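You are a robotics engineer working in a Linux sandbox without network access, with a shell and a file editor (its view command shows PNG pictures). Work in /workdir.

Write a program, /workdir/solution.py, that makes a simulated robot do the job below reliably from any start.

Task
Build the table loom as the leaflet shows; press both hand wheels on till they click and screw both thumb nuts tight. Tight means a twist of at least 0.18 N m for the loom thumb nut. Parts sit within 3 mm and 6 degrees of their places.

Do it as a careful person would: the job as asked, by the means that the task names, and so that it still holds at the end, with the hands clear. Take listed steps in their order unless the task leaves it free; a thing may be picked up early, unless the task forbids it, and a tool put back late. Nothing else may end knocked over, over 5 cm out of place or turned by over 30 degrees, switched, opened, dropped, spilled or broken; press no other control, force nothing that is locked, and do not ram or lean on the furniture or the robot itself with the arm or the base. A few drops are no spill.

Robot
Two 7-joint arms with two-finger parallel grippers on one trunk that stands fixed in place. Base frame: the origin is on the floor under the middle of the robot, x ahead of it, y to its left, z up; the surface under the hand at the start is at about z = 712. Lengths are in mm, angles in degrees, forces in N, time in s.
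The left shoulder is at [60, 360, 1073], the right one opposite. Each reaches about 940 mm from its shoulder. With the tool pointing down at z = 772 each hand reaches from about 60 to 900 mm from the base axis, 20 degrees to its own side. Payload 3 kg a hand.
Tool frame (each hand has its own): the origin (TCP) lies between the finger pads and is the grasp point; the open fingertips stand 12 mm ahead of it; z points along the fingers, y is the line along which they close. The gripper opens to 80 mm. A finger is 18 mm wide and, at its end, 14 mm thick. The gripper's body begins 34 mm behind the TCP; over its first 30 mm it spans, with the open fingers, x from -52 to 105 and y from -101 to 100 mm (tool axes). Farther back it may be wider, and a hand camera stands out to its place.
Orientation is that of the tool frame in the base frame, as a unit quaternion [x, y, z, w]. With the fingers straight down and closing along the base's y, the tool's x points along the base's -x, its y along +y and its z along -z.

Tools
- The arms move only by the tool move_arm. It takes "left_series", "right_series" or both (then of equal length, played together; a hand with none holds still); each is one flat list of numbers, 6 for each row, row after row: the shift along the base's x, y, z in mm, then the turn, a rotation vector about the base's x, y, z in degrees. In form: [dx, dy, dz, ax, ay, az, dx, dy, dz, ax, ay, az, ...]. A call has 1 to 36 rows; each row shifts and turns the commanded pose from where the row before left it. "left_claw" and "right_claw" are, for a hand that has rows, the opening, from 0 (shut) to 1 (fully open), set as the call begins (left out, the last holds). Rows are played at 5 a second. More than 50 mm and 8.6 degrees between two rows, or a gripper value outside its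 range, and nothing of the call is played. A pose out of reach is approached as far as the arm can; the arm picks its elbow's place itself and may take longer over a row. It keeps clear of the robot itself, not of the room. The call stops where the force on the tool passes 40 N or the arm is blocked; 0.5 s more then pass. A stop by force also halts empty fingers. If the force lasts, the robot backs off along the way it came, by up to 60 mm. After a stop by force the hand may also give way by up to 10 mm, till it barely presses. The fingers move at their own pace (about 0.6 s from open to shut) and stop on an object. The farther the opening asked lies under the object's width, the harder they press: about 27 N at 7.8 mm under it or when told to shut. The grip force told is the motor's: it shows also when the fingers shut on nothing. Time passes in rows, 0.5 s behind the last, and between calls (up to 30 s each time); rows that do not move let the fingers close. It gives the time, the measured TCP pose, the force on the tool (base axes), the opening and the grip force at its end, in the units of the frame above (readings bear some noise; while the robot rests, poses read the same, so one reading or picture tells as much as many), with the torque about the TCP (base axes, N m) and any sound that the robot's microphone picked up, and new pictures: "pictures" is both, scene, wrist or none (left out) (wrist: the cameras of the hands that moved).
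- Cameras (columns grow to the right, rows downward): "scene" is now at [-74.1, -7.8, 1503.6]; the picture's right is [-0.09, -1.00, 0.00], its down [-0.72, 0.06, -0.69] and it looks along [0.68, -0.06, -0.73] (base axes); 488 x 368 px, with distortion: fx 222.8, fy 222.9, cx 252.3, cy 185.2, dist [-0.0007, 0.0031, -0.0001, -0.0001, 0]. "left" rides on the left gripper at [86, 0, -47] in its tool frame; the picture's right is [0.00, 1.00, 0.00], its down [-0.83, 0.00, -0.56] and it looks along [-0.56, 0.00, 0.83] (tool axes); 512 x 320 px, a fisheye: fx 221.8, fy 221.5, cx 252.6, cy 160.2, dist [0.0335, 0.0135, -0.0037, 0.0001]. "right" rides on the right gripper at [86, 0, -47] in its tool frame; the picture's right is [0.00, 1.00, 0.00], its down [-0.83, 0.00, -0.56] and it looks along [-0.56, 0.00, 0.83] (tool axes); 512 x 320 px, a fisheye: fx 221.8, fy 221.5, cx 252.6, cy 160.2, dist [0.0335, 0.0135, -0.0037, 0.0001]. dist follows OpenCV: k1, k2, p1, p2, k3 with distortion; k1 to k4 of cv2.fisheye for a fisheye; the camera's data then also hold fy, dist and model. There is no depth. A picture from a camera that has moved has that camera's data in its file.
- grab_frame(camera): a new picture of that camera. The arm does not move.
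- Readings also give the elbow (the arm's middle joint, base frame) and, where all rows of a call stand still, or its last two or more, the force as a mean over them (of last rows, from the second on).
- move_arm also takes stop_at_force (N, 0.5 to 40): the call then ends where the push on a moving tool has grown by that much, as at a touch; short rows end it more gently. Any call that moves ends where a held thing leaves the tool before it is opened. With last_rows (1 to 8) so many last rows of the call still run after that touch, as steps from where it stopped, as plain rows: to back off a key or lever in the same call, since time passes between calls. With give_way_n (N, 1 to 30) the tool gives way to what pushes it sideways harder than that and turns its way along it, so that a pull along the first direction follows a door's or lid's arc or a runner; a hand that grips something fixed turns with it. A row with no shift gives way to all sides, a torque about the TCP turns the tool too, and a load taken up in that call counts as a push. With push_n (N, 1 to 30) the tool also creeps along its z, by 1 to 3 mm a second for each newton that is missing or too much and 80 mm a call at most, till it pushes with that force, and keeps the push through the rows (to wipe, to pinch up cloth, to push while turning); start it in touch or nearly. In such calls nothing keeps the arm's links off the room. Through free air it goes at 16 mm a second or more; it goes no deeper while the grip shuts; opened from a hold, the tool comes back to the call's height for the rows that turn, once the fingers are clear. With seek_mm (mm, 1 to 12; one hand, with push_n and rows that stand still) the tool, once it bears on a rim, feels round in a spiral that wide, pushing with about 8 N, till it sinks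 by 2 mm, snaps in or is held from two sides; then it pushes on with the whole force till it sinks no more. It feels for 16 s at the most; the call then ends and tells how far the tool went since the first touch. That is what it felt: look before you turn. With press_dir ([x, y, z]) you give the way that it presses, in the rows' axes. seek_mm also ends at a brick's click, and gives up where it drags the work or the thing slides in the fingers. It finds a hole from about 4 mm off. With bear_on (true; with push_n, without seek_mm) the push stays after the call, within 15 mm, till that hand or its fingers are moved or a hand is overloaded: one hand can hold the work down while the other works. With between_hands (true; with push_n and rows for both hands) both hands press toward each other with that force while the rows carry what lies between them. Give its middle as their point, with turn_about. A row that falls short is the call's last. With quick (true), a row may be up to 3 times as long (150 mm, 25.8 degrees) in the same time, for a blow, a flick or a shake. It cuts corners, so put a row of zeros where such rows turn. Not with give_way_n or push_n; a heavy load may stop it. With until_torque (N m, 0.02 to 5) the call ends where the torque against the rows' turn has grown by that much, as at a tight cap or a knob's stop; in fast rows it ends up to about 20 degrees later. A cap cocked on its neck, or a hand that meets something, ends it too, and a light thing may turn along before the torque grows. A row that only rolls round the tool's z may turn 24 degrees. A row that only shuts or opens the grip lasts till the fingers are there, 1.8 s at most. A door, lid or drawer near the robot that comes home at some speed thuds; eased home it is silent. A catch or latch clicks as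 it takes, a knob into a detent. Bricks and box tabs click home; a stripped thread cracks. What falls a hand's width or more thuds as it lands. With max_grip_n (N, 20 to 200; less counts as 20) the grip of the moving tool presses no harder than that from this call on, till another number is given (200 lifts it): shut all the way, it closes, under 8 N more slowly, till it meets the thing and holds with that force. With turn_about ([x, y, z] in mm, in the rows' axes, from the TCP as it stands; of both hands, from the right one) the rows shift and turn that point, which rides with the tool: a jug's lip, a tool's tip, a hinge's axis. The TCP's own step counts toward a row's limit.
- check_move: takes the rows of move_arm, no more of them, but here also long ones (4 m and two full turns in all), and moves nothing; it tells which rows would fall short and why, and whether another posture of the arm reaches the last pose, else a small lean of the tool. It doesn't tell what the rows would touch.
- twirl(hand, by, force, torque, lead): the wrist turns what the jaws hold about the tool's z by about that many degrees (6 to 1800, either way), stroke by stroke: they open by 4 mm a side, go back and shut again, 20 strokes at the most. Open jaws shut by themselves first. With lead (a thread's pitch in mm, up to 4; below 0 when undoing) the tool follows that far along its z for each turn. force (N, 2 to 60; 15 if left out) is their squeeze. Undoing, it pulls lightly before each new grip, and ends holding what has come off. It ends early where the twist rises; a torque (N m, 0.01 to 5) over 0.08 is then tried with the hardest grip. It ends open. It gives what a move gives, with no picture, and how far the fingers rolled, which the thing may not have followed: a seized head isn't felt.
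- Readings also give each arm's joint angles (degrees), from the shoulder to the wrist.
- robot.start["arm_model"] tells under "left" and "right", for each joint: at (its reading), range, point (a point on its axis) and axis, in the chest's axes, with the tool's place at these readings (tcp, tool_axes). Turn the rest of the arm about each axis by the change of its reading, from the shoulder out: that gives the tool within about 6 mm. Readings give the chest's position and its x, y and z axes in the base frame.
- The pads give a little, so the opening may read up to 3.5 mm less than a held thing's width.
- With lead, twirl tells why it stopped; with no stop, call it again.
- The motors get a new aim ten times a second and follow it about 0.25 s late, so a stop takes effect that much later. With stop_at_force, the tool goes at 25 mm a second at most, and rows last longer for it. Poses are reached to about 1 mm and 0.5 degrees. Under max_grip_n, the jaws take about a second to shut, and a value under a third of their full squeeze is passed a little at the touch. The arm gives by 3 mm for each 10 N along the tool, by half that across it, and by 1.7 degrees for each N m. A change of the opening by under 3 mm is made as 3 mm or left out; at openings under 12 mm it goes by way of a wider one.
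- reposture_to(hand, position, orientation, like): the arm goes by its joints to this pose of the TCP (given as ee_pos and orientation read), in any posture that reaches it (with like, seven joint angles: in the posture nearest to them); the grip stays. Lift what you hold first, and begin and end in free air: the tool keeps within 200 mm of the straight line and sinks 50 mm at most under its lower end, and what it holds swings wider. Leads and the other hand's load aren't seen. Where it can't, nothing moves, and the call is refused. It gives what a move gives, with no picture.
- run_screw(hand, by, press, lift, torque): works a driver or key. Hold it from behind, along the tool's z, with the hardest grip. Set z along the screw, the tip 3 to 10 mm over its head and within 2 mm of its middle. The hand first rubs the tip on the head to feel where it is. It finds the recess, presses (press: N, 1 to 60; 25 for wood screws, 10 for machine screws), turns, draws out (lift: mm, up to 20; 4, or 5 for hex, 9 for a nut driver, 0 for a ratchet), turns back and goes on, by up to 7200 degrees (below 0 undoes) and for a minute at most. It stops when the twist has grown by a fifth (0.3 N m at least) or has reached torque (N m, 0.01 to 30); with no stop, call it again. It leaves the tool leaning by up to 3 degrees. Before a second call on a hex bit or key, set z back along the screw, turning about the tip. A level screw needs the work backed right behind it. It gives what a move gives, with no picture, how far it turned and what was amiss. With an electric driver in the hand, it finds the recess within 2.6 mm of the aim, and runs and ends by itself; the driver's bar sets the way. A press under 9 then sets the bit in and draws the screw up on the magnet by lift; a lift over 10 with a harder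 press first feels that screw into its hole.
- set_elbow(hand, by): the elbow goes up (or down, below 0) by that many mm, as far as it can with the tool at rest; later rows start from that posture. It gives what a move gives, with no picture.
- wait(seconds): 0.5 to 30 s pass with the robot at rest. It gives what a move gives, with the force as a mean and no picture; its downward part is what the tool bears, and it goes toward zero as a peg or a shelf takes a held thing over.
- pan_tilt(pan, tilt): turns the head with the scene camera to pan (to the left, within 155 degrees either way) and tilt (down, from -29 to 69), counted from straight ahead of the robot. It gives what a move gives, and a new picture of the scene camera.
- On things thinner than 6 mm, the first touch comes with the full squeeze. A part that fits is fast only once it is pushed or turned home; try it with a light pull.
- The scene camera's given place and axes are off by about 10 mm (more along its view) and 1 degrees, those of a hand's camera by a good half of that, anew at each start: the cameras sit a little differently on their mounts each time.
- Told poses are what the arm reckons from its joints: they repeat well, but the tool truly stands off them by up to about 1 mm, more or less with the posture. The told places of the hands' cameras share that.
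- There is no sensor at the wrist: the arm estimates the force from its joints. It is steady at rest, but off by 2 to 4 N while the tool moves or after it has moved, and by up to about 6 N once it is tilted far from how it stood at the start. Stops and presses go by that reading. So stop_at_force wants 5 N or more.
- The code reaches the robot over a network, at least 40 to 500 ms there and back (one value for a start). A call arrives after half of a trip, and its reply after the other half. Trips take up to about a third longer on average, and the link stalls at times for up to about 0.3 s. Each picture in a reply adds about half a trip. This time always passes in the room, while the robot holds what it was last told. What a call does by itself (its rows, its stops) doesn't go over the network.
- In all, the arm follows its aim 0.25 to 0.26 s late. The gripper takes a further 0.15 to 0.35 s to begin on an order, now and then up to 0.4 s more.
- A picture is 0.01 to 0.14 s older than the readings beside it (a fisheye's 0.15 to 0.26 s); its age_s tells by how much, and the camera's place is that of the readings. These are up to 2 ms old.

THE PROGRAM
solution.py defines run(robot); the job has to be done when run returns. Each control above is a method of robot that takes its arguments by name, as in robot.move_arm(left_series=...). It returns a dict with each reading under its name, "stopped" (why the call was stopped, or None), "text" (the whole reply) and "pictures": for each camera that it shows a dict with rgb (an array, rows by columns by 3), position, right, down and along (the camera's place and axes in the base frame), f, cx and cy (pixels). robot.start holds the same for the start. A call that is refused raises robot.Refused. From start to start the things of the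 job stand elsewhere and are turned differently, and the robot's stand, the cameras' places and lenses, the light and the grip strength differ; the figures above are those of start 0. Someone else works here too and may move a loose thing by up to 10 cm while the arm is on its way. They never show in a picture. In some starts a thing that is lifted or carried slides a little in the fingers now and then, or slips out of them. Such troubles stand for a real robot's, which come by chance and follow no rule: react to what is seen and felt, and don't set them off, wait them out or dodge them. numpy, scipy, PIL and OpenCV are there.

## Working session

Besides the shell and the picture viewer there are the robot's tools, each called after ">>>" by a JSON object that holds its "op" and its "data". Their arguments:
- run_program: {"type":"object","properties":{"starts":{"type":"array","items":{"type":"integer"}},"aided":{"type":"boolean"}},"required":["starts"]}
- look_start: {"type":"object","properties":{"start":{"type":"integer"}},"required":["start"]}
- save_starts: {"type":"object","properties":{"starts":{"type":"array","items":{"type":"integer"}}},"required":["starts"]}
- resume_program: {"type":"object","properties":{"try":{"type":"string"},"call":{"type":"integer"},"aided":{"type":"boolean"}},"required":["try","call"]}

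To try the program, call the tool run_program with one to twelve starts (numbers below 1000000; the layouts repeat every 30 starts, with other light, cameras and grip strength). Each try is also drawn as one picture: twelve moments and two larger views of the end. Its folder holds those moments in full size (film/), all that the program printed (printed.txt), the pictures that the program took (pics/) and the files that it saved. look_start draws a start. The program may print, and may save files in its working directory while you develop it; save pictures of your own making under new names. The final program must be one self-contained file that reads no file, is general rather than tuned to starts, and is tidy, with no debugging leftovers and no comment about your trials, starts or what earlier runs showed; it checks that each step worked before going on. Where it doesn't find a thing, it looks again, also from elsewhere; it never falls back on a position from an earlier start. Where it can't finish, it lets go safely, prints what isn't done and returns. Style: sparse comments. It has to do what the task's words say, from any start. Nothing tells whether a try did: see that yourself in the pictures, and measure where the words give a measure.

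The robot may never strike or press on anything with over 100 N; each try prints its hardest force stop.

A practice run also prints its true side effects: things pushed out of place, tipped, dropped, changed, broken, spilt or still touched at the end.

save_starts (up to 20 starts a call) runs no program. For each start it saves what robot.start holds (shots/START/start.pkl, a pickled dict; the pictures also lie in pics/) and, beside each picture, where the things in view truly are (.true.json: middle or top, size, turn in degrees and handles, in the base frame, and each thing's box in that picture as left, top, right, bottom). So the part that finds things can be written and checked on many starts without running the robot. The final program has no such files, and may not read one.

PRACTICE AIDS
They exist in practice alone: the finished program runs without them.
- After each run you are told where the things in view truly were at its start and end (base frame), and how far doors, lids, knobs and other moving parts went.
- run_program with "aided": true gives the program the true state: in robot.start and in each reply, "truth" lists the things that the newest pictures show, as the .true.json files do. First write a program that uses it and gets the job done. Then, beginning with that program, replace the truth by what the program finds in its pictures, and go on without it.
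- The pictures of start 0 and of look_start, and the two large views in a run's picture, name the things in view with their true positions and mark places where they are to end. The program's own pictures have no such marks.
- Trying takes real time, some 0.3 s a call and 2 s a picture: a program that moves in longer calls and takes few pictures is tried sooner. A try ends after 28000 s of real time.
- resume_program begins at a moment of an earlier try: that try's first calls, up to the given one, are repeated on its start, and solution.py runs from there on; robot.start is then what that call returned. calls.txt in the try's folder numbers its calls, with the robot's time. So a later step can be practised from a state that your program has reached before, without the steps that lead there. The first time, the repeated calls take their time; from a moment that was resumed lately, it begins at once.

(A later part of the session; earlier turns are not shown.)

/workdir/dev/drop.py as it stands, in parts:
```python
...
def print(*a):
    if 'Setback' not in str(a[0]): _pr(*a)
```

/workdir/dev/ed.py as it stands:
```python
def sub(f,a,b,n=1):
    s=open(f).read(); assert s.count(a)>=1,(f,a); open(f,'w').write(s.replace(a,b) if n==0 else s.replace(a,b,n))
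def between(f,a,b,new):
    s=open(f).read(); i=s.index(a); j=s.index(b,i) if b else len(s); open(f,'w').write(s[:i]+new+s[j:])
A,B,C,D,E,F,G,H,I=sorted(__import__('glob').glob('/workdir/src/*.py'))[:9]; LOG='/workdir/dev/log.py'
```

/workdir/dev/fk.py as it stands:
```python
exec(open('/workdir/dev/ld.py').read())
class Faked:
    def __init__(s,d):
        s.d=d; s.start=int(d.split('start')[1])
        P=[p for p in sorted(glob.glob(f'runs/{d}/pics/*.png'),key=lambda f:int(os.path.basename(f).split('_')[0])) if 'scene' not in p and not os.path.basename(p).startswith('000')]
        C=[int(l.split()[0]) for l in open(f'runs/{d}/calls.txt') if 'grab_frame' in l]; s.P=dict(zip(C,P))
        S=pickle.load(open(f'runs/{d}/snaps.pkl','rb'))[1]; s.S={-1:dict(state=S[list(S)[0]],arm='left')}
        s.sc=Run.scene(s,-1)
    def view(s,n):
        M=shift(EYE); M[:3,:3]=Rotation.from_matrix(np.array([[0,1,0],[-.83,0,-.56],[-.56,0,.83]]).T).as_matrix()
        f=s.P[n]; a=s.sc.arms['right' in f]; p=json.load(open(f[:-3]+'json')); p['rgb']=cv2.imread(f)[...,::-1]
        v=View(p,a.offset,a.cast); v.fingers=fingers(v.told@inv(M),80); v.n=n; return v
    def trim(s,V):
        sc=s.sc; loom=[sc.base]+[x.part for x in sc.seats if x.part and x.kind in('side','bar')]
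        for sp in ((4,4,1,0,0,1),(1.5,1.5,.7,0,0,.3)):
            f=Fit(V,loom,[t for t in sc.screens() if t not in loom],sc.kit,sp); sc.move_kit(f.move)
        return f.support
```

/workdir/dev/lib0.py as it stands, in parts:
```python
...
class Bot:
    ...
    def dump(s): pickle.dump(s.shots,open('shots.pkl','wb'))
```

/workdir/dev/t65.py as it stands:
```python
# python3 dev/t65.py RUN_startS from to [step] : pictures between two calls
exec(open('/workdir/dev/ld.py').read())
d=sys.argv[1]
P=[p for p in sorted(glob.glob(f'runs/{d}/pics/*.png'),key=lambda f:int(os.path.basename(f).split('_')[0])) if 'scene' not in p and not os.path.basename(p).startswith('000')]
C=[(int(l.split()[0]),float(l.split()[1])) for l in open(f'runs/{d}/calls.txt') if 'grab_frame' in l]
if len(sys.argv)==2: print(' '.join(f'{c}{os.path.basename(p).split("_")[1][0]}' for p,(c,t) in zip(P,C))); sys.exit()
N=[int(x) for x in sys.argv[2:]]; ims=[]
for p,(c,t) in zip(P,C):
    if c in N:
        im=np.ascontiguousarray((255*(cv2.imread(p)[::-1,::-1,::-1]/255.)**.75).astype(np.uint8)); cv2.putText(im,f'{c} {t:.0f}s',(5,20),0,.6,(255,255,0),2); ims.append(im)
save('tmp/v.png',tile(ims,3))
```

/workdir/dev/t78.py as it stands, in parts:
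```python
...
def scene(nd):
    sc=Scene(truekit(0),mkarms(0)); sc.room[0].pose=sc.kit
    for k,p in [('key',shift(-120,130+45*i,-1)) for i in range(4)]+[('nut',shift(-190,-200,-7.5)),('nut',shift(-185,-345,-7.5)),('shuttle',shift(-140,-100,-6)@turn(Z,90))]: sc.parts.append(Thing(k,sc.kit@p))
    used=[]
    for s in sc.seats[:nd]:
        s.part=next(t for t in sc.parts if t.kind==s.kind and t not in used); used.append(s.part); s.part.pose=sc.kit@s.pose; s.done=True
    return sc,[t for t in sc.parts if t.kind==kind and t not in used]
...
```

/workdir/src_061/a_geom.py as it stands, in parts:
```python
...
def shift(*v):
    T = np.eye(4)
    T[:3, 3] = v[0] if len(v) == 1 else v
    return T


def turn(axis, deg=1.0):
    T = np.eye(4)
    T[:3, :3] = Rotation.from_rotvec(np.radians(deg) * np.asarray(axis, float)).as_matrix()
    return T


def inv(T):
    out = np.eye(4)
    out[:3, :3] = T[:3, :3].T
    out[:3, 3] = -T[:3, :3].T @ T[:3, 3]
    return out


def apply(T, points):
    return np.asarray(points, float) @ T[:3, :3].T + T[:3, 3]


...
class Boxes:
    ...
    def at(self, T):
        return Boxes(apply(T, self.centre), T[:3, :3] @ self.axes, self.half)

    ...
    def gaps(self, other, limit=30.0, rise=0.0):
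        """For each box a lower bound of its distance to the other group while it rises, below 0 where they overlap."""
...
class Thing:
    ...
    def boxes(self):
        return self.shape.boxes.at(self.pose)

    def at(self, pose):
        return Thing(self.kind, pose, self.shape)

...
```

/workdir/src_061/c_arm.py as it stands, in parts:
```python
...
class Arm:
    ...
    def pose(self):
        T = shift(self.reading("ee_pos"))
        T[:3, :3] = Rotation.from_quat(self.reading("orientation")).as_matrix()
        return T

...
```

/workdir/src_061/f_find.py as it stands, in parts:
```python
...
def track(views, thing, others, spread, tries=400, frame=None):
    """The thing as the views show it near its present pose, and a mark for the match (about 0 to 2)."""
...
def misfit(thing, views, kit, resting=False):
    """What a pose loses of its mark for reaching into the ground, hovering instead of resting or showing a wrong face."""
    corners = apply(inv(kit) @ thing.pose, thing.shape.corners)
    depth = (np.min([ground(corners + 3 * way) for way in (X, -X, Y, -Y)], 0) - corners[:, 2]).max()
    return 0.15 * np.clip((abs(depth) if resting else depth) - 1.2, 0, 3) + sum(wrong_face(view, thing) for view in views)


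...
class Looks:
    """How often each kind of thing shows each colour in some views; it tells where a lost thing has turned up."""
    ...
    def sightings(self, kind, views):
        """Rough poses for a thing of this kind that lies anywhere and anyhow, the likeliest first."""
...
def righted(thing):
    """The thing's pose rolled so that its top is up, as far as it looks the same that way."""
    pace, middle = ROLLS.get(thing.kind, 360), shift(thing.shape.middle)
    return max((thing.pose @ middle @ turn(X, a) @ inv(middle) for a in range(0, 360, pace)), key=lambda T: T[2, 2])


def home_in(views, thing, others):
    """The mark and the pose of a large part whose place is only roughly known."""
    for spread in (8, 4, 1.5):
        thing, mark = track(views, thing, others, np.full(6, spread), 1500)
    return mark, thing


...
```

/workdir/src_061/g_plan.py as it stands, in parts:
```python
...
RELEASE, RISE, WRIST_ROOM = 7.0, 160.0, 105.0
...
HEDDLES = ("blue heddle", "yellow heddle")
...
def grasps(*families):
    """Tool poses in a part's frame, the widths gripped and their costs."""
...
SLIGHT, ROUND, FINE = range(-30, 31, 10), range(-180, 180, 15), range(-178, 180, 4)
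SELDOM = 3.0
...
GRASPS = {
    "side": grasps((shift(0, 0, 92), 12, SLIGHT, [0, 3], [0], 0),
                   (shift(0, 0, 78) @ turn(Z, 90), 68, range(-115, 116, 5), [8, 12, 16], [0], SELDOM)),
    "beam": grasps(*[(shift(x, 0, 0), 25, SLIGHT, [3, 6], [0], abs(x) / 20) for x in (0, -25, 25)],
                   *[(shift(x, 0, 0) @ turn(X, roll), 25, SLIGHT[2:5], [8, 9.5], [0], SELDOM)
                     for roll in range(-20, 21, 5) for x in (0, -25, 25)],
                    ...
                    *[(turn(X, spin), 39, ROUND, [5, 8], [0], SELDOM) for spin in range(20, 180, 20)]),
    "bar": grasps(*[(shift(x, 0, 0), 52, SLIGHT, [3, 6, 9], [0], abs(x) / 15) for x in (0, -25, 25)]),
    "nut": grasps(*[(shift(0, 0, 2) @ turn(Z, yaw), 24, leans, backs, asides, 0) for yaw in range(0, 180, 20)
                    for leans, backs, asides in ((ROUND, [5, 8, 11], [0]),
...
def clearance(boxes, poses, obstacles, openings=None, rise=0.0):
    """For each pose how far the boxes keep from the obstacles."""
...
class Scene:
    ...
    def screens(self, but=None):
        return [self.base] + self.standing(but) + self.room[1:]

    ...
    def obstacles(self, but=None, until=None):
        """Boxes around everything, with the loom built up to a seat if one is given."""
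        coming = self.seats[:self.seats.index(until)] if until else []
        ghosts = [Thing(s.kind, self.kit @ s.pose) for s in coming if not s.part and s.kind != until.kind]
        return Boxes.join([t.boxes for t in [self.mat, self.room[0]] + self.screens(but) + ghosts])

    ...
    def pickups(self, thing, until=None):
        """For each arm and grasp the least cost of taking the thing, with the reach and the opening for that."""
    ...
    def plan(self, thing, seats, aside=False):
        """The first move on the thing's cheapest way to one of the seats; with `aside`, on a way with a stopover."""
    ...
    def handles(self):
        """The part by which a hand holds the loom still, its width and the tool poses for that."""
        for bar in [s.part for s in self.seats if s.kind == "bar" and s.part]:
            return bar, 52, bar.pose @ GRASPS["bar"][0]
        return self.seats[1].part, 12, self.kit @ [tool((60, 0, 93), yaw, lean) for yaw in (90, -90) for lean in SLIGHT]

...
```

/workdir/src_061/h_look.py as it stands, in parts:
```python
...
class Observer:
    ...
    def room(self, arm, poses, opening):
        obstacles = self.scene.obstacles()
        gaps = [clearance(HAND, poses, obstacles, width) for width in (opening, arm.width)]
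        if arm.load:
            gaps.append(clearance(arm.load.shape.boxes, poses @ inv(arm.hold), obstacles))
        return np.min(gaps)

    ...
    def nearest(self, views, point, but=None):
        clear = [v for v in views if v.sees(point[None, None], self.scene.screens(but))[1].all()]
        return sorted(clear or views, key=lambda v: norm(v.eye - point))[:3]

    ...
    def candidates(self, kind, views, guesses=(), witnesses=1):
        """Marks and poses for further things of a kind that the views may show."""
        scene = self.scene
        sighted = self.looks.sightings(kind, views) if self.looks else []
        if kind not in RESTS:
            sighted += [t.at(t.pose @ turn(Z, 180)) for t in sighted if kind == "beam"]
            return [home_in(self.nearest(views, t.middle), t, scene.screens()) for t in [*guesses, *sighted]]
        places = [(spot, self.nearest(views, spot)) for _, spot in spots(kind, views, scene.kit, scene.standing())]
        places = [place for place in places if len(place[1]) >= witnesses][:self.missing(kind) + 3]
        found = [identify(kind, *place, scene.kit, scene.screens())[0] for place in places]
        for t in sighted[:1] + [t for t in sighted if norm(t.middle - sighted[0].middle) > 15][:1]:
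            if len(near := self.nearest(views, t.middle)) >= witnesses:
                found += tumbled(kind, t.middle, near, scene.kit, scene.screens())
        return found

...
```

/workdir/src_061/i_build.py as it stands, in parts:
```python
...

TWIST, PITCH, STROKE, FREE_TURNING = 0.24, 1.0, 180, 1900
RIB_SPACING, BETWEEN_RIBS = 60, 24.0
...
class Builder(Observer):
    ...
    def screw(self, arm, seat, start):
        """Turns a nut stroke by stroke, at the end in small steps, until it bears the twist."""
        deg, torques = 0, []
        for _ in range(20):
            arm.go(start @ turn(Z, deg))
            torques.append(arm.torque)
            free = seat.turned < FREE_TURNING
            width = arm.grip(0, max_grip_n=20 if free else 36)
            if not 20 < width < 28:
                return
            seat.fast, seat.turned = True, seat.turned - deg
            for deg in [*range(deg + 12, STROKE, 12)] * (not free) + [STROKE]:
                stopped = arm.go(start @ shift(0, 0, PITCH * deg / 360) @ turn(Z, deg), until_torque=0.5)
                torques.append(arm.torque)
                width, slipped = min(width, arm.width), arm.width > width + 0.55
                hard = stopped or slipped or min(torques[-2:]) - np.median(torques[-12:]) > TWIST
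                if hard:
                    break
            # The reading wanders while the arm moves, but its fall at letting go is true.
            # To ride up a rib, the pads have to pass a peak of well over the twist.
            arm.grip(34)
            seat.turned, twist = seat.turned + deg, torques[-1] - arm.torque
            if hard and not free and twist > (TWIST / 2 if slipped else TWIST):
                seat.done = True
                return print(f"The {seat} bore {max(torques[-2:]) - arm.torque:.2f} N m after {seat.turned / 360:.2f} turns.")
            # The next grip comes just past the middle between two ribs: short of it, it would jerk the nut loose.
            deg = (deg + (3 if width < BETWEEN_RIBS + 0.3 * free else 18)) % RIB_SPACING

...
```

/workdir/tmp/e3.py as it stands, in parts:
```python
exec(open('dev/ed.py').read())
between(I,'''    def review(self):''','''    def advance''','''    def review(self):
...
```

```bash
cd /workdir && export OMP_NUM_THREADS=1 OPENBLAS_NUM_THREADS=1 && python3 dev/t65.py 061_start272 | tr ' ' '\n' | tail -95 | tr '\n' ' '; echo; python3 dev/t65.py 061_start274 | tr ' ' '\n' | tail -56 | tr '\n' ' '
```

```text
170r 173r 181r 183r 188r 191l 193l 196l 204l 206l 210l 214l 222l 224l 228l 231r 239r 241r 243r 249r 256r 258r 260r 267r 269r 276l 285l 287l 297r 305r 307r 311r 314l 322l 324l 329l 359r 367r 369r 374r 406r 412r 419r 427r 429r 434r 438r 446r 448r 450r 456r 463r 465r 467r 469r 471r 473r 475r 477r 479r 481r 483r 485r 489r 493r 495r 497r 500r 504r 506r 508r 510r 512r 514r 516r 518r 520r 522r 524r 526r 528r 530r 532r 534r 536r 538r 540r 542r 544r 546r 548r 550r 552r 554r 556r 
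408r 419r 422r 429r 431r 433r 439r 445r 447r 450r 458r 460r 470r 474r 482r 484r 486r 492r 499r 503r 505r 509r 511r 515r 517r 521r 523r 527r 529r 533r 535r 539r 541r 545r 547r 551r 553r 557r 559r 563r 565r 569r 571r 575r 577r 581r 583r 587r 589r 593r 595r 599r 601r 605r 607r 611r 
```

```bash
cd /workdir && export OMP_NUM_THREADS=1 OPENBLAS_NUM_THREADS=1 && python3 dev/t65.py 061_start272 446 448 450 465 467 469 && cp tmp/v.png tmp/v1.png && python3 dev/t65.py 061_start274 482 484 486 503 505 509; (python3 dev/fake.py 061_start272 463 11 & python3 dev/fake.py 061_start274 499 14; wait)
```

```text
8 0.5247832973953372 [ 715.47 -210.48  732.76]
8 0.6359915880443825 [ 715.54 -210.93  733.28]
8 0.6222219927593742 [ 715.63 -110.79  732.4 ]
8 0.6258984957979917 [ 714.92 -110.52  732.75]
```

View /workdir/tmp/v1.png

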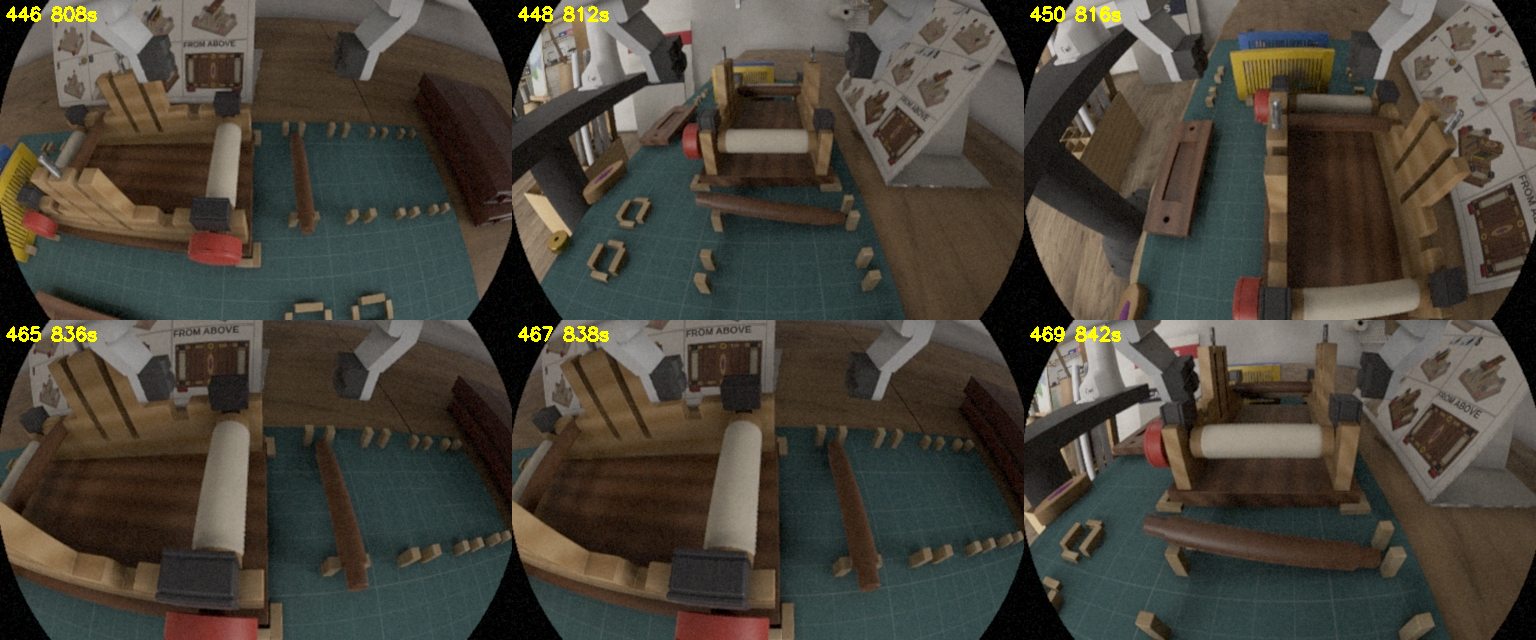

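View /workdir/tmp/v.png

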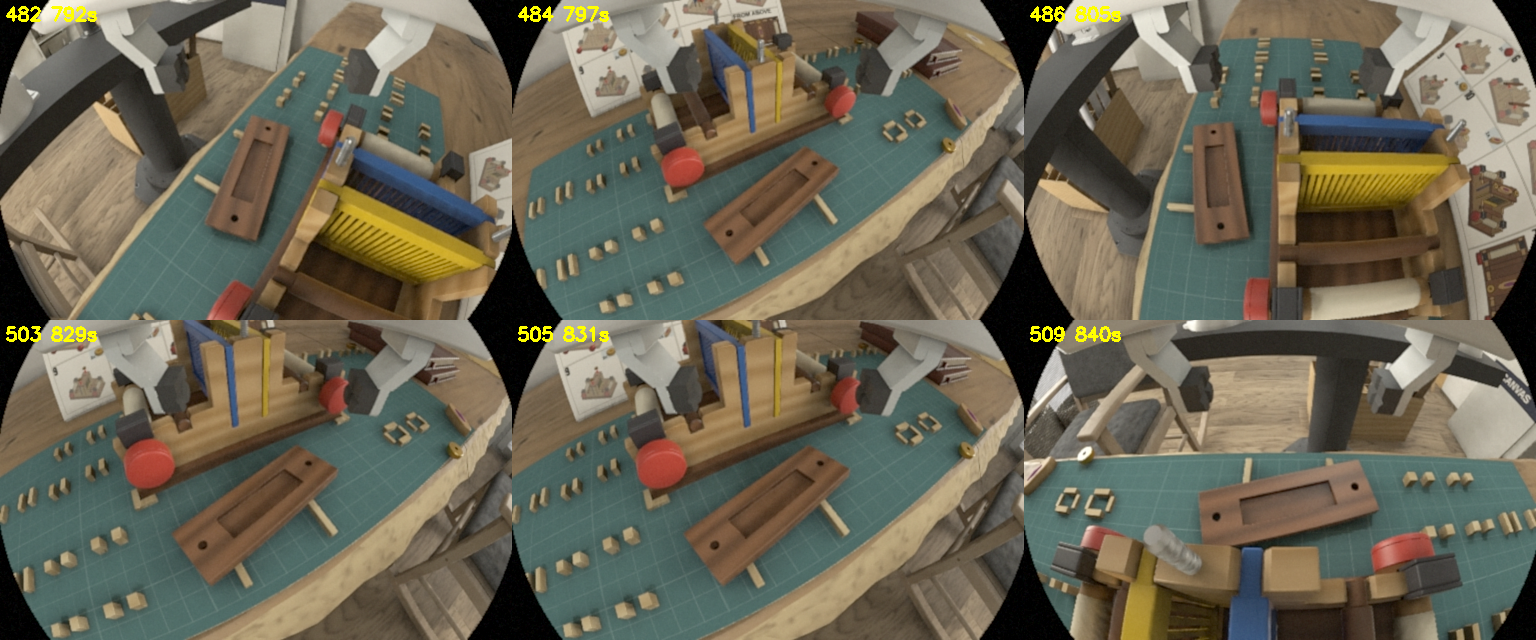

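```bash
cd /workdir && export OMP_NUM_THREADS=1 OPENBLAS_NUM_THREADS=1 && sed -n '/^def righted/,/^def /p;/^def home_in/,/^def /p;/^def misfit/,/^def /p' src/f_find.py src/e_fit.py | head -70; cat > dev/t79.py <<'EOF'
exec(open('/workdir/dev/fk.py').read())
F=Faked('061_start272'); sc=F.sc
th=[t for t in sc.parts if t.kind=='rod'][1]
for t in sc.parts:
    if t.kind in HEDDLES: t.pose=shift(-82,0,0)@t.pose
V=[F.view(n) for n in (467,469)]; print(F.trim(V))
th.pose=sc.kit@shift(8,-176,3)@turn(Z,8)@turn(Y,10)
for sp in ((3,3,3,3,3,3),(1.5,1.5,1,3,3,3)):
    seen,mark=track(V,th,sc.screens(th),sp); th.pose=righted(seen); T=inv(sc.kit)@th.pose; print(mark,T[:3,3].round(1),T[:3,0].round(2),T[:3,2].round(2))
obst=sc.obstacles(th)
print('lift',clearance(th.shape.boxes,[shift(0,0,25)@th.pose],obst,None,RISE),'room',clearance(th.shape.boxes,[th.pose],obst))
for sb in (0,3):
    th.setbacks=sb; print(sc.pickups(th)[0].min()); m=sc.plan(th,[sc.seats[11]]); print(m and m.cost)
print([(t.kind,apply(inv(sc.kit),t.boxes.centre).round().tolist()) for t in sc.room[1:]][:6])
EOF
python3 dev/t79.py
```

```text
def misfit(thing, views, kit, resting=False):
    """What a pose loses of its mark for reaching into the ground, hovering instead of resting or showing a wrong face."""
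    corners = apply(inv(kit) @ thing.pose, thing.shape.corners)
    depth = (np.min([ground(corners + 3 * way) for way in (X, -X, Y, -Y)], 0) - corners[:, 2]).max()
    return 0.15 * np.clip((abs(depth) if resting else depth) - 1.2, 0, 3) + sum(wrong_face(view, thing) for view in views)


def alike(a, b):
def righted(thing):
    """The thing's pose rolled so that its top is up, as far as it looks the same that way."""
    pace, middle = ROLLS.get(thing.kind, 360), shift(thing.shape.middle)
    return max((thing.pose @ middle @ turn(X, a) @ inv(middle) for a in range(0, 360, pace)), key=lambda T: T[2, 2])


def home_in(views, thing, others):
def home_in(views, thing, others):
    """The mark and the pose of a large part whose place is only roughly known."""
    for spread in (8, 4, 1.5):
        thing, mark = track(views, thing, others, np.full(6, spread), 1500)
    return mark, thing


def bystanders(views, kit, things):
0.46627551389887173
1.6151934824853722 [   6.9 -175.9    3.1] [ 0.99 -0.02 -0.17] [ 0.17 -0.01  0.99]
1.787978186412119 [   6.5 -175.9    3.1] [ 0.99 -0.02 -0.17] [0.17 0.   0.99]
lift [5.82] room [-0.25]
0.9643588134896417
2.1633248140079213
0.8667807845746904
2.0757746521990468
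[('bystander', [[330.0, 75.0, 78.0]]), ('bystander', [[57.0, -514.0, 10.0]])]
```

```bash
cd /workdir && export OMP_NUM_THREADS=1 OPENBLAS_NUM_THREADS=1 && cat > dev/t80.py <<'EOF'
exec(open('/workdir/dev/fk.py').read())
F=Faked('061_start272'); sc=F.sc
th=[t for t in sc.parts if t.kind=='rod'][1]; sc.parts.remove(th)
for t in sc.parts:
    if t.kind in HEDDLES: t.pose=shift(-82,0,0)@t.pose
V=[F.view(n) for n in (446,448)]; F.trim(V)
def s(t): T=inv(sc.kit)@t.pose; return T[:3,3].round(1).tolist(),T[:3,0].round(2).tolist()
best=[]
for y in (-200,-180,-160):
    last=th.at(sc.kit@shift(12,y,-2))
    G=[last]+[last.at(last.pose@shift(x,0,0)) for x in (-15,15)]
    for g in G:
        m,t=home_in(V,g,sc.screens()); print(y,round(m,2),s(t)); best.append((m,t))
for k,(m,t) in enumerate(sorted(best,key=lambda f:-f[0])[:5:2]):
    t=t.at(righted(t)); sc.parts.append(t)
    for ns in ((463,465),(467,469),(471,473)):
        W=[F.view(n) for n in ns]; seen,mark=track(W,t,sc.screens(t),(1.5,1.5,1,3,3,3)); t.pose=righted(seen)
        t.setbacks=3; print(' inspect',round(mark,2),round(misfit(t,W,sc.kit),2),s(t),'lift',clearance(t.shape.boxes,[shift(0,0,25)@t.pose],sc.obstacles(t),None,RISE).round(1),'room',clearance(t.shape.boxes,[t.pose],sc.obstacles(t)).round(1),sc.pickups(t)[0].min().round(1))
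    sc.parts.remove(t)
EOF
python3 dev/t80.py; sed -n '/^def track/,/^def /p' src/e_fit.py | head -20; python3 dev/t65.py 061_start272 463 471 473 475 489 493 495 497 500
```

```text
-200 1.76 ([6.5, -176.2, 3.1], [0.99, -0.02, -0.17])
-200 1.37 ([-6.6, -175.9, 5.2], [0.99, -0.03, -0.16])
-200 1.54 ([18.6, -176.5, 1.0], [0.99, -0.02, -0.17])
-180 1.79 ([6.4, -176.2, 3.0], [0.99, -0.02, -0.17])
-180 1.38 ([-7.2, -175.9, 5.3], [0.99, -0.03, -0.16])
-180 1.34 ([33.5, -177.0, -1.4], [0.99, -0.03, -0.16])
-160 1.77 ([6.6, -176.1, 3.0], [0.99, -0.02, -0.17])
-160 1.76 ([6.5, -176.2, 3.1], [0.99, -0.02, -0.17])
-160 1.37 ([31.5, -176.9, -1.1], [0.99, -0.03, -0.16])
 inspect 1.73 0.0 ([6.4, -176.4, 3.7], [0.99, -0.02, -0.17]) lift [6.] room [-0.2] 0.9
 inspect 1.78 0.0 ([6.2, -176.2, 3.7], [0.99, -0.02, -0.17]) lift [6.2] room [-0.] 0.9
 inspect 1.74 0.0 ([6.3, -175.8, 4.7], [0.99, -0.02, -0.16]) lift [8.8] room [0.4] 0.7
 inspect 1.73 0.0 ([6.4, -176.4, 3.7], [0.99, -0.02, -0.17]) lift [6.5] room [-0.2] 0.8
 inspect 1.78 0.0 ([6.2, -176.2, 3.6], [0.99, -0.02, -0.17]) lift [6.2] room [-0.] 0.8
 inspect 1.74 0.0 ([6.3, -175.8, 4.7], [0.99, -0.02, -0.16]) lift [7.] room [0.5] 0.8
 inspect 1.41 0.02 ([18.8, -176.6, 1.9], [0.99, -0.02, -0.17]) lift [3.6] room [-2.5] 1.1
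 inspect 1.46 0.03 ([18.0, -176.5, 1.7], [0.99, -0.02, -0.17]) lift [3.6] room [-2.4] 1.2
 inspect 1.39 0.0 ([17.7, -176.0, 2.9], [0.99, -0.02, -0.16]) lift [5.1] room [-1.8] 1.0
```

View /workdir/tmp/v.png

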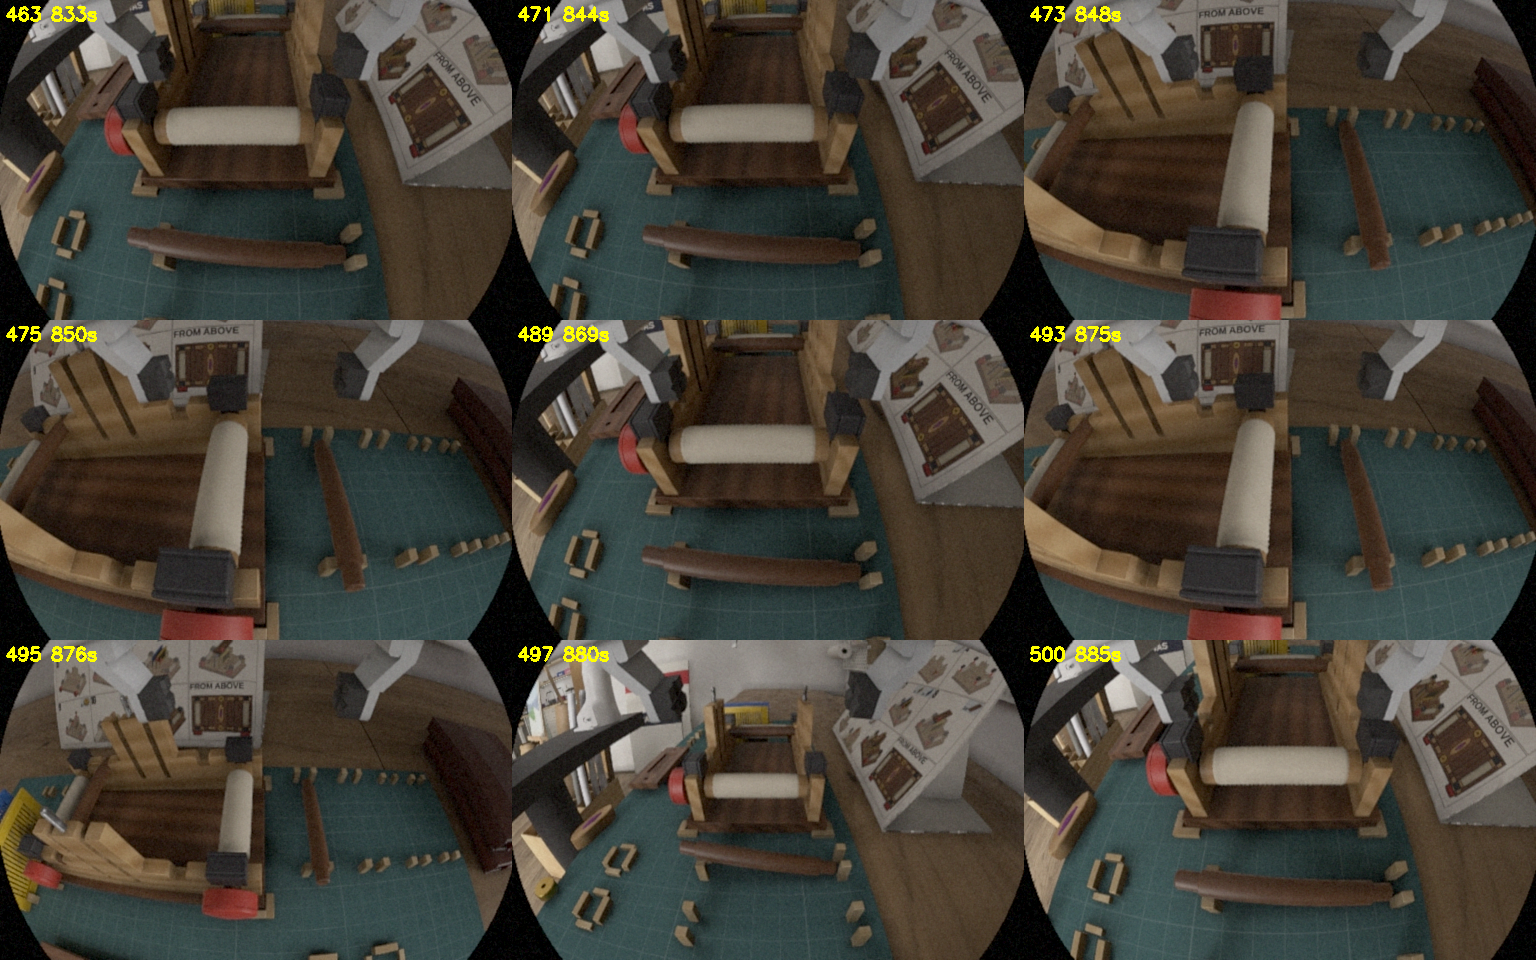

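```bash
cd /workdir && export OMP_NUM_THREADS=1 OPENBLAS_NUM_THREADS=1 && sed -n '/^class Looks/,$p' src/f_find.py; grep -n "share" dev/log.py; cat > dev/t80.py <<'EOF'
exec(open('/workdir/dev/fk.py').read())
F=Faked('061_start272'); sc=F.sc
th=[t for t in sc.parts if t.kind=='rod'][1]; sc.parts.remove(th)
for t in sc.parts:
    if t.kind in HEDDLES: t.pose=shift(-82,0,0)@t.pose
V=[F.view(n) for n in (446,448)]; F.trim(V)
def s(t): T=inv(sc.kit)@t.pose; return T[:3,3].round(1).tolist(),T[:3,0].round(2).tolist(),'room',clearance(t.shape.boxes,[t.pose],sc.obstacles(t)).round(1)
for y in (-150,-140,-130,-120,-110):
    last=th.at(sc.kit@shift(8,y,-2))
    G=[last]+[last.at(last.pose@shift(x,0,0)) for x in (-15,15)]
    for g in G:
        m,t=home_in(V,g,sc.screens()); print(y,round(m,2),s(t))
L=Looks.__new__(Looks); i,v=pickle.load(open('tmp/share_061_start272.pkl','rb'))
L0=Looks([F.view(n) for n in sorted(F.P)[:2]],sc); sh=np.zeros(L0.share.size); sh[i]=v; L0.share=sh.reshape(L0.share.shape)
for t in L0.sightings('rod',V):
    m,u=home_in(V,t,sc.screens()); print('sighted',s(t),'->',round(m,2),s(u))
EOF
python3 dev/t80.py
```

```text
class Looks:
    """How often each kind of thing shows each colour in some views; it tells where a lost thing has turned up."""

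    KINDS = ["table", "mat", "base", "bystander", "holder", "finger", *SHAPES]
    LOW, BIN, BINS = np.array([-1.4, -2.0, 2.0]), np.array([0.025, 0.03, 0.25]), np.array([96, 100, 16])

    def __init__(self, views, scene):
        self.scene, counts = scene, np.zeros((len(self.KINDS), *self.BINS), np.float32)
        for view in views:
            kinds, square = self.expected(view), np.ones((3, 3))
            plain = cv2.erode(kinds, square) == cv2.dilate(kinds, square)
            np.add.at(counts, (kinds[plain], *self.bins(view)[:, plain]), 1)
        self.share = gaussian_filter(counts, (0, 1, 1, 1.2)) / (counts.sum((1, 2, 3), keepdims=True) + 1)

    def bins(self, view):
        bins = np.clip((tints(view.image) - view.cast - self.LOW) / self.BIN, 0, self.BINS - 1)
        return np.moveaxis(bins, 2, 0).astype(int)

    def expected(self, view):
        """For each pixel the kind of thing that should show there."""
        kit, rays, things = self.scene.kit, view.rays(), self.scene.standing() + view.fingers
        low, high = (view.eye + rays * (kit[2, 3] + z - view.eye[2]) / np.minimum(rays[..., 2:], -0.01) for z in (MAT_Z, 0))
        level = np.maximum(ground(apply(inv(kit), low)), ground(apply(inv(kit), high)))
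        kinds = np.where(level == 0, 2, ground(apply(inv(kit), low)) == MAT_Z)
        for thing in self.scene.room[1:]:
            kinds[thing.hides(view.eye, low.reshape(-1, 3), 5).reshape(kinds.shape)] = 3
        owner = view.paint(things)[1]
        return np.where(owner < 0, kinds, np.array([self.KINDS.index(t.kind) for t in things])[owner]).astype(np.uint8)

    def evidence(self, kind, views, points):
        """For a lattice of points in the kit's frame, how much the views speak for a further thing of this kind there."""
        total, count = -0.5, 1.0
        for view in views:
            bins, kinds = self.bins(view), self.expected(view)
            own, usual = (self.share[(k, *bins)] for k in (self.KINDS.index(kind), kinds))
            odds = np.clip(np.log((own + 3e-6) / (usual + 3e-5)), -4, np.where(kinds == 3, 0, 2.5))
            pixels, seen = view.sees(apply(self.scene.kit, points), self.scene.standing())
            total, count = total + seen * sample(odds, pixels), count + seen
        return np.where(points[..., 2] > ground(points), total / count, -2)

    def sightings(self, kind, views):
        """Rough poses for a thing of this kind that lies anywhere and anyhow, the likeliest first."""
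        shape, dice, cell = SHAPES[kind], np.random.default_rng(0), 4.0
        grid = np.moveaxis(np.mgrid[-240:240:cell, -520:520:cell, TABLE_Z - 2:150:cell], 0, -1)
        field = self.evidence(kind, views, grid.reshape(-1, grid.shape[2], 3)).reshape(grid.shape[:3])
        body = dice.uniform(shape.corners.min(0), shape.corners.max(0), (2000, 3))
        body = body[shape.contains(body)][:150]
        centre = body.mean(0)

        def merit(poses):
            points = (body - centre) @ Rotation.from_quat(poses[:, 3:]).as_matrix().transpose(0, 2, 1) + poses[:, None, :3]
            index = np.moveaxis(np.rint((points - grid[0, 0, 0]) / cell).astype(int), 2, 0)
            return field.ravel()[np.ravel_multi_index(index, field.shape, mode="clip")].mean(1)

        weight = np.exp(4 * gaussian_filter(field, 1)).ravel()
        places = grid.reshape(-1, 3)[dice.choice(weight.size, 30000, p=weight / weight.sum())]
        poses = np.c_[places, unit(dice.standard_normal((len(places), 4)))]
        for keep, rounds, stride in ((1500, 12, 1.0), (300, 40, 0.5), (100, 60, 0.2)):
            poses = poses[np.argsort(-merit(poses))[:keep]]
            score = merit(poses)
            for _ in range(rounds):
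                trials = poses + stride * dice.normal(0, [2 + shape.radius / 16] * 3 + [0.075] * 4, poses.shape)
                new = merit(trials)
                poses[new > score], score = trials[new > score], np.maximum(new, score)
        found = []
        for pose in poses[np.argsort(-score)[:(score > 0).sum()]]:
            R = turn(Rotation.from_quat(pose[3:]).as_rotvec(degrees=True))
            thing = Thing(kind, self.scene.kit @ shift(pose[:3]) @ R @ shift(-centre))
            if len(found) < 8 and not any(alike(thing, t) for t in found):
                found.append(thing)
        return found


def righted(thing):
    """The thing's pose rolled so that its top is up, as far as it looks the same that way."""
    pace, middle = ROLLS.get(thing.kind, 360), shift(thing.shape.middle)
    return max((thing.pose @ middle @ turn(X, a) @ inv(middle) for a in range(0, 360, pace)), key=lambda T: T[2, 2])


def home_in(views, thing, others):
    """The mark and the pose of a large part whose place is only roughly known."""
    for spread in (8, 4, 1.5):
        thing, mark = track(views, thing, others, np.full(6, spread), 1500)
    return mark, thing


def bystanders(views, kit, things):
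    """Blocks that stand for the leaflet, which leans back, and for books or the like beside the mat."""
    cell, found = 2.5, []
    floor = lattice(np.arange(-200, 400, cell), np.arange(-680, 680, cell), TABLE_Z + 4)
    off_mat = ground(floor) == TABLE_Z
    for colours, lean in ((("white", "cream", "dark"), 28), (("maroon", "red", "blue"), 0)):
        share = cv2.blur(votes(views, apply(kit, floor), colours, things), (3, 3))
        patch = cv2.morphologyEx(((share > 0.45) & off_mat).astype(np.uint8), cv2.MORPH_CLOSE, np.ones((5, 5)))
        for outline in cv2.findContours(patch, cv2.RETR_EXTERNAL, cv2.CHAIN_APPROX_NONE)[0]:
            if cv2.contourArea(outline) * cell ** 2 < 5000:
                continue
            rim = floor[outline[:, 0, 1], outline[:, 0, 0]]
            away = heading(rim.mean(0) - np.clip(rim.mean(0), (MAT_X[0], MAT_Y[0], 0), (MAT_X[1], MAT_Y[1], 0)))
            lines = []
            for yaw in np.arange(away - 35, away + 35, 0.5):
                x = apply(turn(Z, -yaw), rim)[:, 0]
                lines += [((np.abs(x - d) < 2.5).sum(), yaw, d) for d in x.min() + np.arange(0, 50, 1.0)]
            _, yaw, distance = max(lines)
            frame = turn(Z, yaw) @ shift(distance + cell, 0, TABLE_Z)
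            x, y, _ = apply(inv(frame), rim).T
            ends = y[np.abs(x) < 12].min() - 3, y[np.abs(x) < 12].max() + 3
            frame = kit @ frame @ turn(Y, lean)
            wall = lattice(np.arange(56, 300, 2.0), np.linspace(*ends, 20)[4:-4], 130)[..., ::-1]
            height = 330
            for view in [] if lean else views:
                pixels, seen = view.sees(apply(frame, wall), things)
                clear = (seen & (sample(view.mask(*colours), pixels) < 0.3)).mean(1) > 0.8
                height = wall[clear, 0, 2].min(initial=height)
            found.append(Thing("bystander", frame, Shape([box((0 if lean else -10, 200), ends, (0, height))], 50)))
    return found
161:        self.looks=Looks([],self.scene); i,v=S['share']; self.looks.share.ravel()[i]=v
-150 1.76 ([6.5, -176.2, 3.1], [0.99, -0.02, -0.17], 'room', array([-0.5]))
-150 1.79 ([6.5, -176.2, 3.0], [0.99, -0.02, -0.17], 'room', array([-0.4]))
-150 1.52 ([19.6, -176.5, 0.8], [0.99, -0.02, -0.17], 'room', array([-2.3]))
-140 2.07 ([0.4, -117.1, -10.2], [1.0, 0.01, -0.01], 'room', array([-11.5]))
-140 1.92 ([-10.2, -117.1, -10.1], [1.0, 0.01, -0.01], 'room', array([-11.8]))
-140 2.03 ([13.8, -117.0, -10.3], [1.0, 0.01, -0.01], 'room', array([-11.4]))
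-130 2.0 ([13.5, -117.1, -10.2], [1.0, 0.01, -0.0], 'room', array([-11.3]))
-130 2.06 ([0.1, -117.1, -10.2], [1.0, 0.01, -0.01], 'room', array([-11.5]))
-130 1.79 ([22.2, -116.7, -10.5], [1.0, 0.02, -0.0], 'room', array([-11.1]))
-120 2.0 ([13.6, -117.1, -10.2], [1.0, 0.01, -0.0], 'room', array([-11.3]))
-120 2.04 ([-4.3, -117.2, -10.1], [1.0, 0.01, -0.01], 'room', array([-11.7]))
-120 1.6 ([26.2, -116.5, -10.7], [1.0, 0.02, -0.01], 'room', array([-11.3]))
-110 0.95 ([2.4, -106.8, 10.0], [1.0, 0.01, -0.01], 'room', array([-14.8]))
-110 0.84 ([-3.1, -102.9, 7.7], [1.0, -0.05, 0.03], 'room', array([-12.3]))
-110 1.19 ([14.2, -117.6, 2.2], [1.0, 0.0, -0.03], 'room', array([-8.9]))
sighted ([-1.0, -176.0, 4.6], [0.98, -0.02, -0.18], 'room', array([0.1])) -> 1.79 ([6.4, -176.2, 3.0], [0.99, -0.02, -0.17], 'room', array([-0.4]))
sighted ([17.5, -176.4, 2.4], [-0.99, 0.03, 0.17], 'room', array([-2.8])) -> 1.78 ([6.5, -176.1, 3.0], [-0.99, 0.02, 0.17], 'room', array([-0.6]))
sighted ([-1.5, 14.4, 37.8], [0.01, 0.96, -0.28], 'room', array([0.3])) -> 0.59 ([-2.9, 19.2, 49.3], [0.01, 0.98, -0.19], 'room', array([-15.9]))
sighted ([-4.2, -5.6, 45.8], [0.05, 0.95, -0.31], 'room', array([2.9])) -> 0.62 ([9.1, -4.1, 63.1], [0.15, 0.97, -0.17], 'room', array([-3.8]))
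sighted ([-5.0, -25.4, 49.6], [0.05, 0.96, -0.26], 'room', array([13.4])) -> 0.67 ([6.0, -26.9, 66.8], [0.2, 0.95, -0.22], 'room', array([16.]))
sighted ([-25.0, -14.4, 34.5], [-0.12, 0.92, -0.37], 'room', array([3.1])) -> 0.47 ([-20.0, -4.0, 44.4], [-0.04, 0.88, -0.47], 'room', array([7.]))
sighted ([-27.7, 6.7, 29.4], [-0.12, 0.92, -0.36], 'room', array([-1.1])) -> 0.45 ([-22.0, 2.3, 36.2], [-0.31, 0.78, -0.54], 'room', array([-4.7]))
```

```bash
cd /workdir && export OMP_NUM_THREADS=1 OPENBLAS_NUM_THREADS=1 && python3 - <<'EOF'
exec(open('dev/ed.py').read())
sub(H,'''            return [home_in(self.nearest(views, t.middle), t, scene.screens()) for t in [*guesses, *sighted]]
''','''            found = [home_in(self.nearest(views, t.middle), t, scene.screens()) for t in [*guesses, *sighted]]
            # The base's edge looks much like a rod, but only a side can reach into the base.
            return [(mark, t) for mark, t in found if kind == "side" or t.boxes.gaps(scene.base.boxes).min() > -4]
''')
sub(G,'''    "bar": grasps(*[(shift(x, 0, 0), 52, SLIGHT, [3, 6, 9], [0], abs(x) / 15) for x in (0, -25, 25)]),
''','''    "bar": grasps(*[(shift(x, 0, 0), 52, SLIGHT, [3, 6, 9], [0], abs(x) / 15) for x in (0, -25, 25)],
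                  *[(shift(x, 0, 0) @ turn(Z, 90), 35, [lean], [12.5 + abs(lean) / 7], [0], 3 * SELDOM)
                    for x in (-56.5, 56.5) for lean in SLIGHT[2:5]]),
''')
sub(G,'''            return bar, 52, bar.pose @ GRASPS["bar"][0]
''','''            holds, widths, _ = GRASPS["bar"]
            return bar, 52, bar.pose @ holds[widths == 52]
''')
sub(I,'''TWIST, PITCH, STROKE, FREE_TURNING = 0.24, 1.0, 180, 1900''','''TIGHT, TWIST, PITCH, STROKE, FREE_TURNING = 0.21, 0.24, 1.0, 180, 1900''')
sub(I,'''            seat.turned, twist = seat.turned + deg, torques[-1] - arm.torque
            if hard and not free and twist > (TWIST / 2 if slipped else TWIST):
                seat.done = True
                return print(f"The {seat} bore {max(torques[-2:]) - arm.torque:.2f} N m after {seat.turned / 360:.2f} turns.")
''','''            seat.turned, twist, borne = seat.turned + deg, torques[-1] - arm.torque, max(torques[-2:]) - arm.torque
            if hard and not free and borne > TIGHT and twist > (TWIST / 2 if slipped else TWIST):
                seat.done = True
                return print(f"The {seat} bore {borne:.2f} N m after {seat.turned / 360:.2f} turns.")
''')
EOF
cat > dev/t81.py <<'EOF'
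exec(open('/workdir/dev/fk.py').read())
F=Faked('061_start274'); sc=F.sc
th=[t for t in sc.parts if t.kind=='bar'][0]
th.pose=sc.kit@shift(-136,28,-3)@turn(Z,103)
V=[F.view(n) for n in (503,509)]; print(F.trim(V))
m,seen=home_in(V,th,sc.screens(th)); th.pose=seen.pose; T=inv(sc.kit)@th.pose; print(m,T[:3,3].round(1),T[:3,0].round(2),T[:3,2].round(2))
def show(m): print(m and (round(m.cost,1),m.arm.name,m.hold[:3,3].round(1).tolist(),m.hold[:3,2].round(2).tolist(),m.reach[:3,3].round(1).tolist(),m.reach[:3,2].round(2).tolist(),round(m.opening,1),str(m.seat),m.goal[:2,3].round().tolist(),m.goal[:3,0].round(1).tolist()))
show(sc.plan(th,[sc.seats[14]]))
f='runs/061_start274/snaps.pkl'; L,S=pickle.load(open(f,'rb')); s=S[499]
s['parts'][sc.parts.index(th)]=('bar',s['kit']@T,False,0); pickle.dump((L,S),open(f,'wb'))
print([(t.kind,apply(inv(sc.kit),t.middle).round().tolist()) for t in sc.parts if t.kind in ('nut','shuttle')])
for x,y,yaw in ((-172,30,90),(-150,30,90),(-120,20,90),(-105,0,90),(-125,0,60),(-130,60,110)):
    th.pose=sc.kit@shift(x,y,-9 if x>-140 else -1)@turn(Z,yaw); print(x,y,yaw,end=' '); show(sc.plan(th,[sc.seats[14]]))
EOF
python3 dev/t81.py
```

```text
0.5011418514906549
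1.33870485642318 [-138.1   28.5   -3.4] [-0.23  0.97  0.03] [0.13 0.   0.99]
(np.float64(10.0), 'right', [56.5, 2.4, 13.7], [-0.0, -0.17, -0.98], [56.5, 2.4, 13.7], [0.0, -0.17, -0.98], np.float64(51.0), 'bar', [0.0, 0.0], [-1.0, 0.0, 0.0])
[('nut', [119.0, -361.0, -13.0]), ('nut', [-203.0, -240.0, -8.0]), ('shuttle', [-170.0, -338.0, -5.0])]
-172 30 90 (np.float64(1.9), 'right', [-0.0, 0.0, 3.0], [0.0, 0.0, -1.0], [0.0, 0.0, 3.0], [0.0, -0.0, -1.0], np.float64(68.0), 'bar', [0.0, 0.0], [-1.0, 0.0, 0.0])
-150 30 90 (np.float64(10.1), 'right', [56.5, 0.0, 12.5], [-0.0, -0.0, -1.0], [56.5, 0.0, 12.5], [0.0, -0.0, -1.0], np.float64(51.0), 'bar', [0.0, 0.0], [-1.0, 0.0, 0.0])
-120 20 90 (np.float64(10.3), 'right', [-56.5, 2.4, 13.7], [-0.0, -0.17, -0.98], [-56.5, 2.4, 13.7], [-0.0, -0.17, -0.98], np.float64(51.0), 'bar', [0.0, 0.0], [-1.0, 0.0, 0.0])
-105 0 90 (np.float64(11.8), 'right', [56.5, 2.4, 13.7], [-0.0, -0.17, -0.98], [56.5, 2.4, 13.7], [-0.0, -0.17, -0.98], np.float64(51.0), 'bar', [0.0, 0.0], [-1.0, 0.0, 0.0])
-125 0 60 (np.float64(10.1), 'right', [-56.5, 0.0, 12.5], [-0.0, -0.0, -1.0], [-56.5, -0.0, 12.5], [0.0, -0.0, -1.0], np.float64(51.0), 'bar', [0.0, 0.0], [-1.0, 0.0, 0.0])
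-130 60 110 (np.float64(11.1), 'right', [56.5, 2.4, 13.7], [-0.0, -0.17, -0.98], [53.3, 2.4, 23.3], [0.17, -0.17, -0.97], np.float64(54.7), 'bar', [0.0, 0.0], [-1.0, 0.0, 0.0])
```

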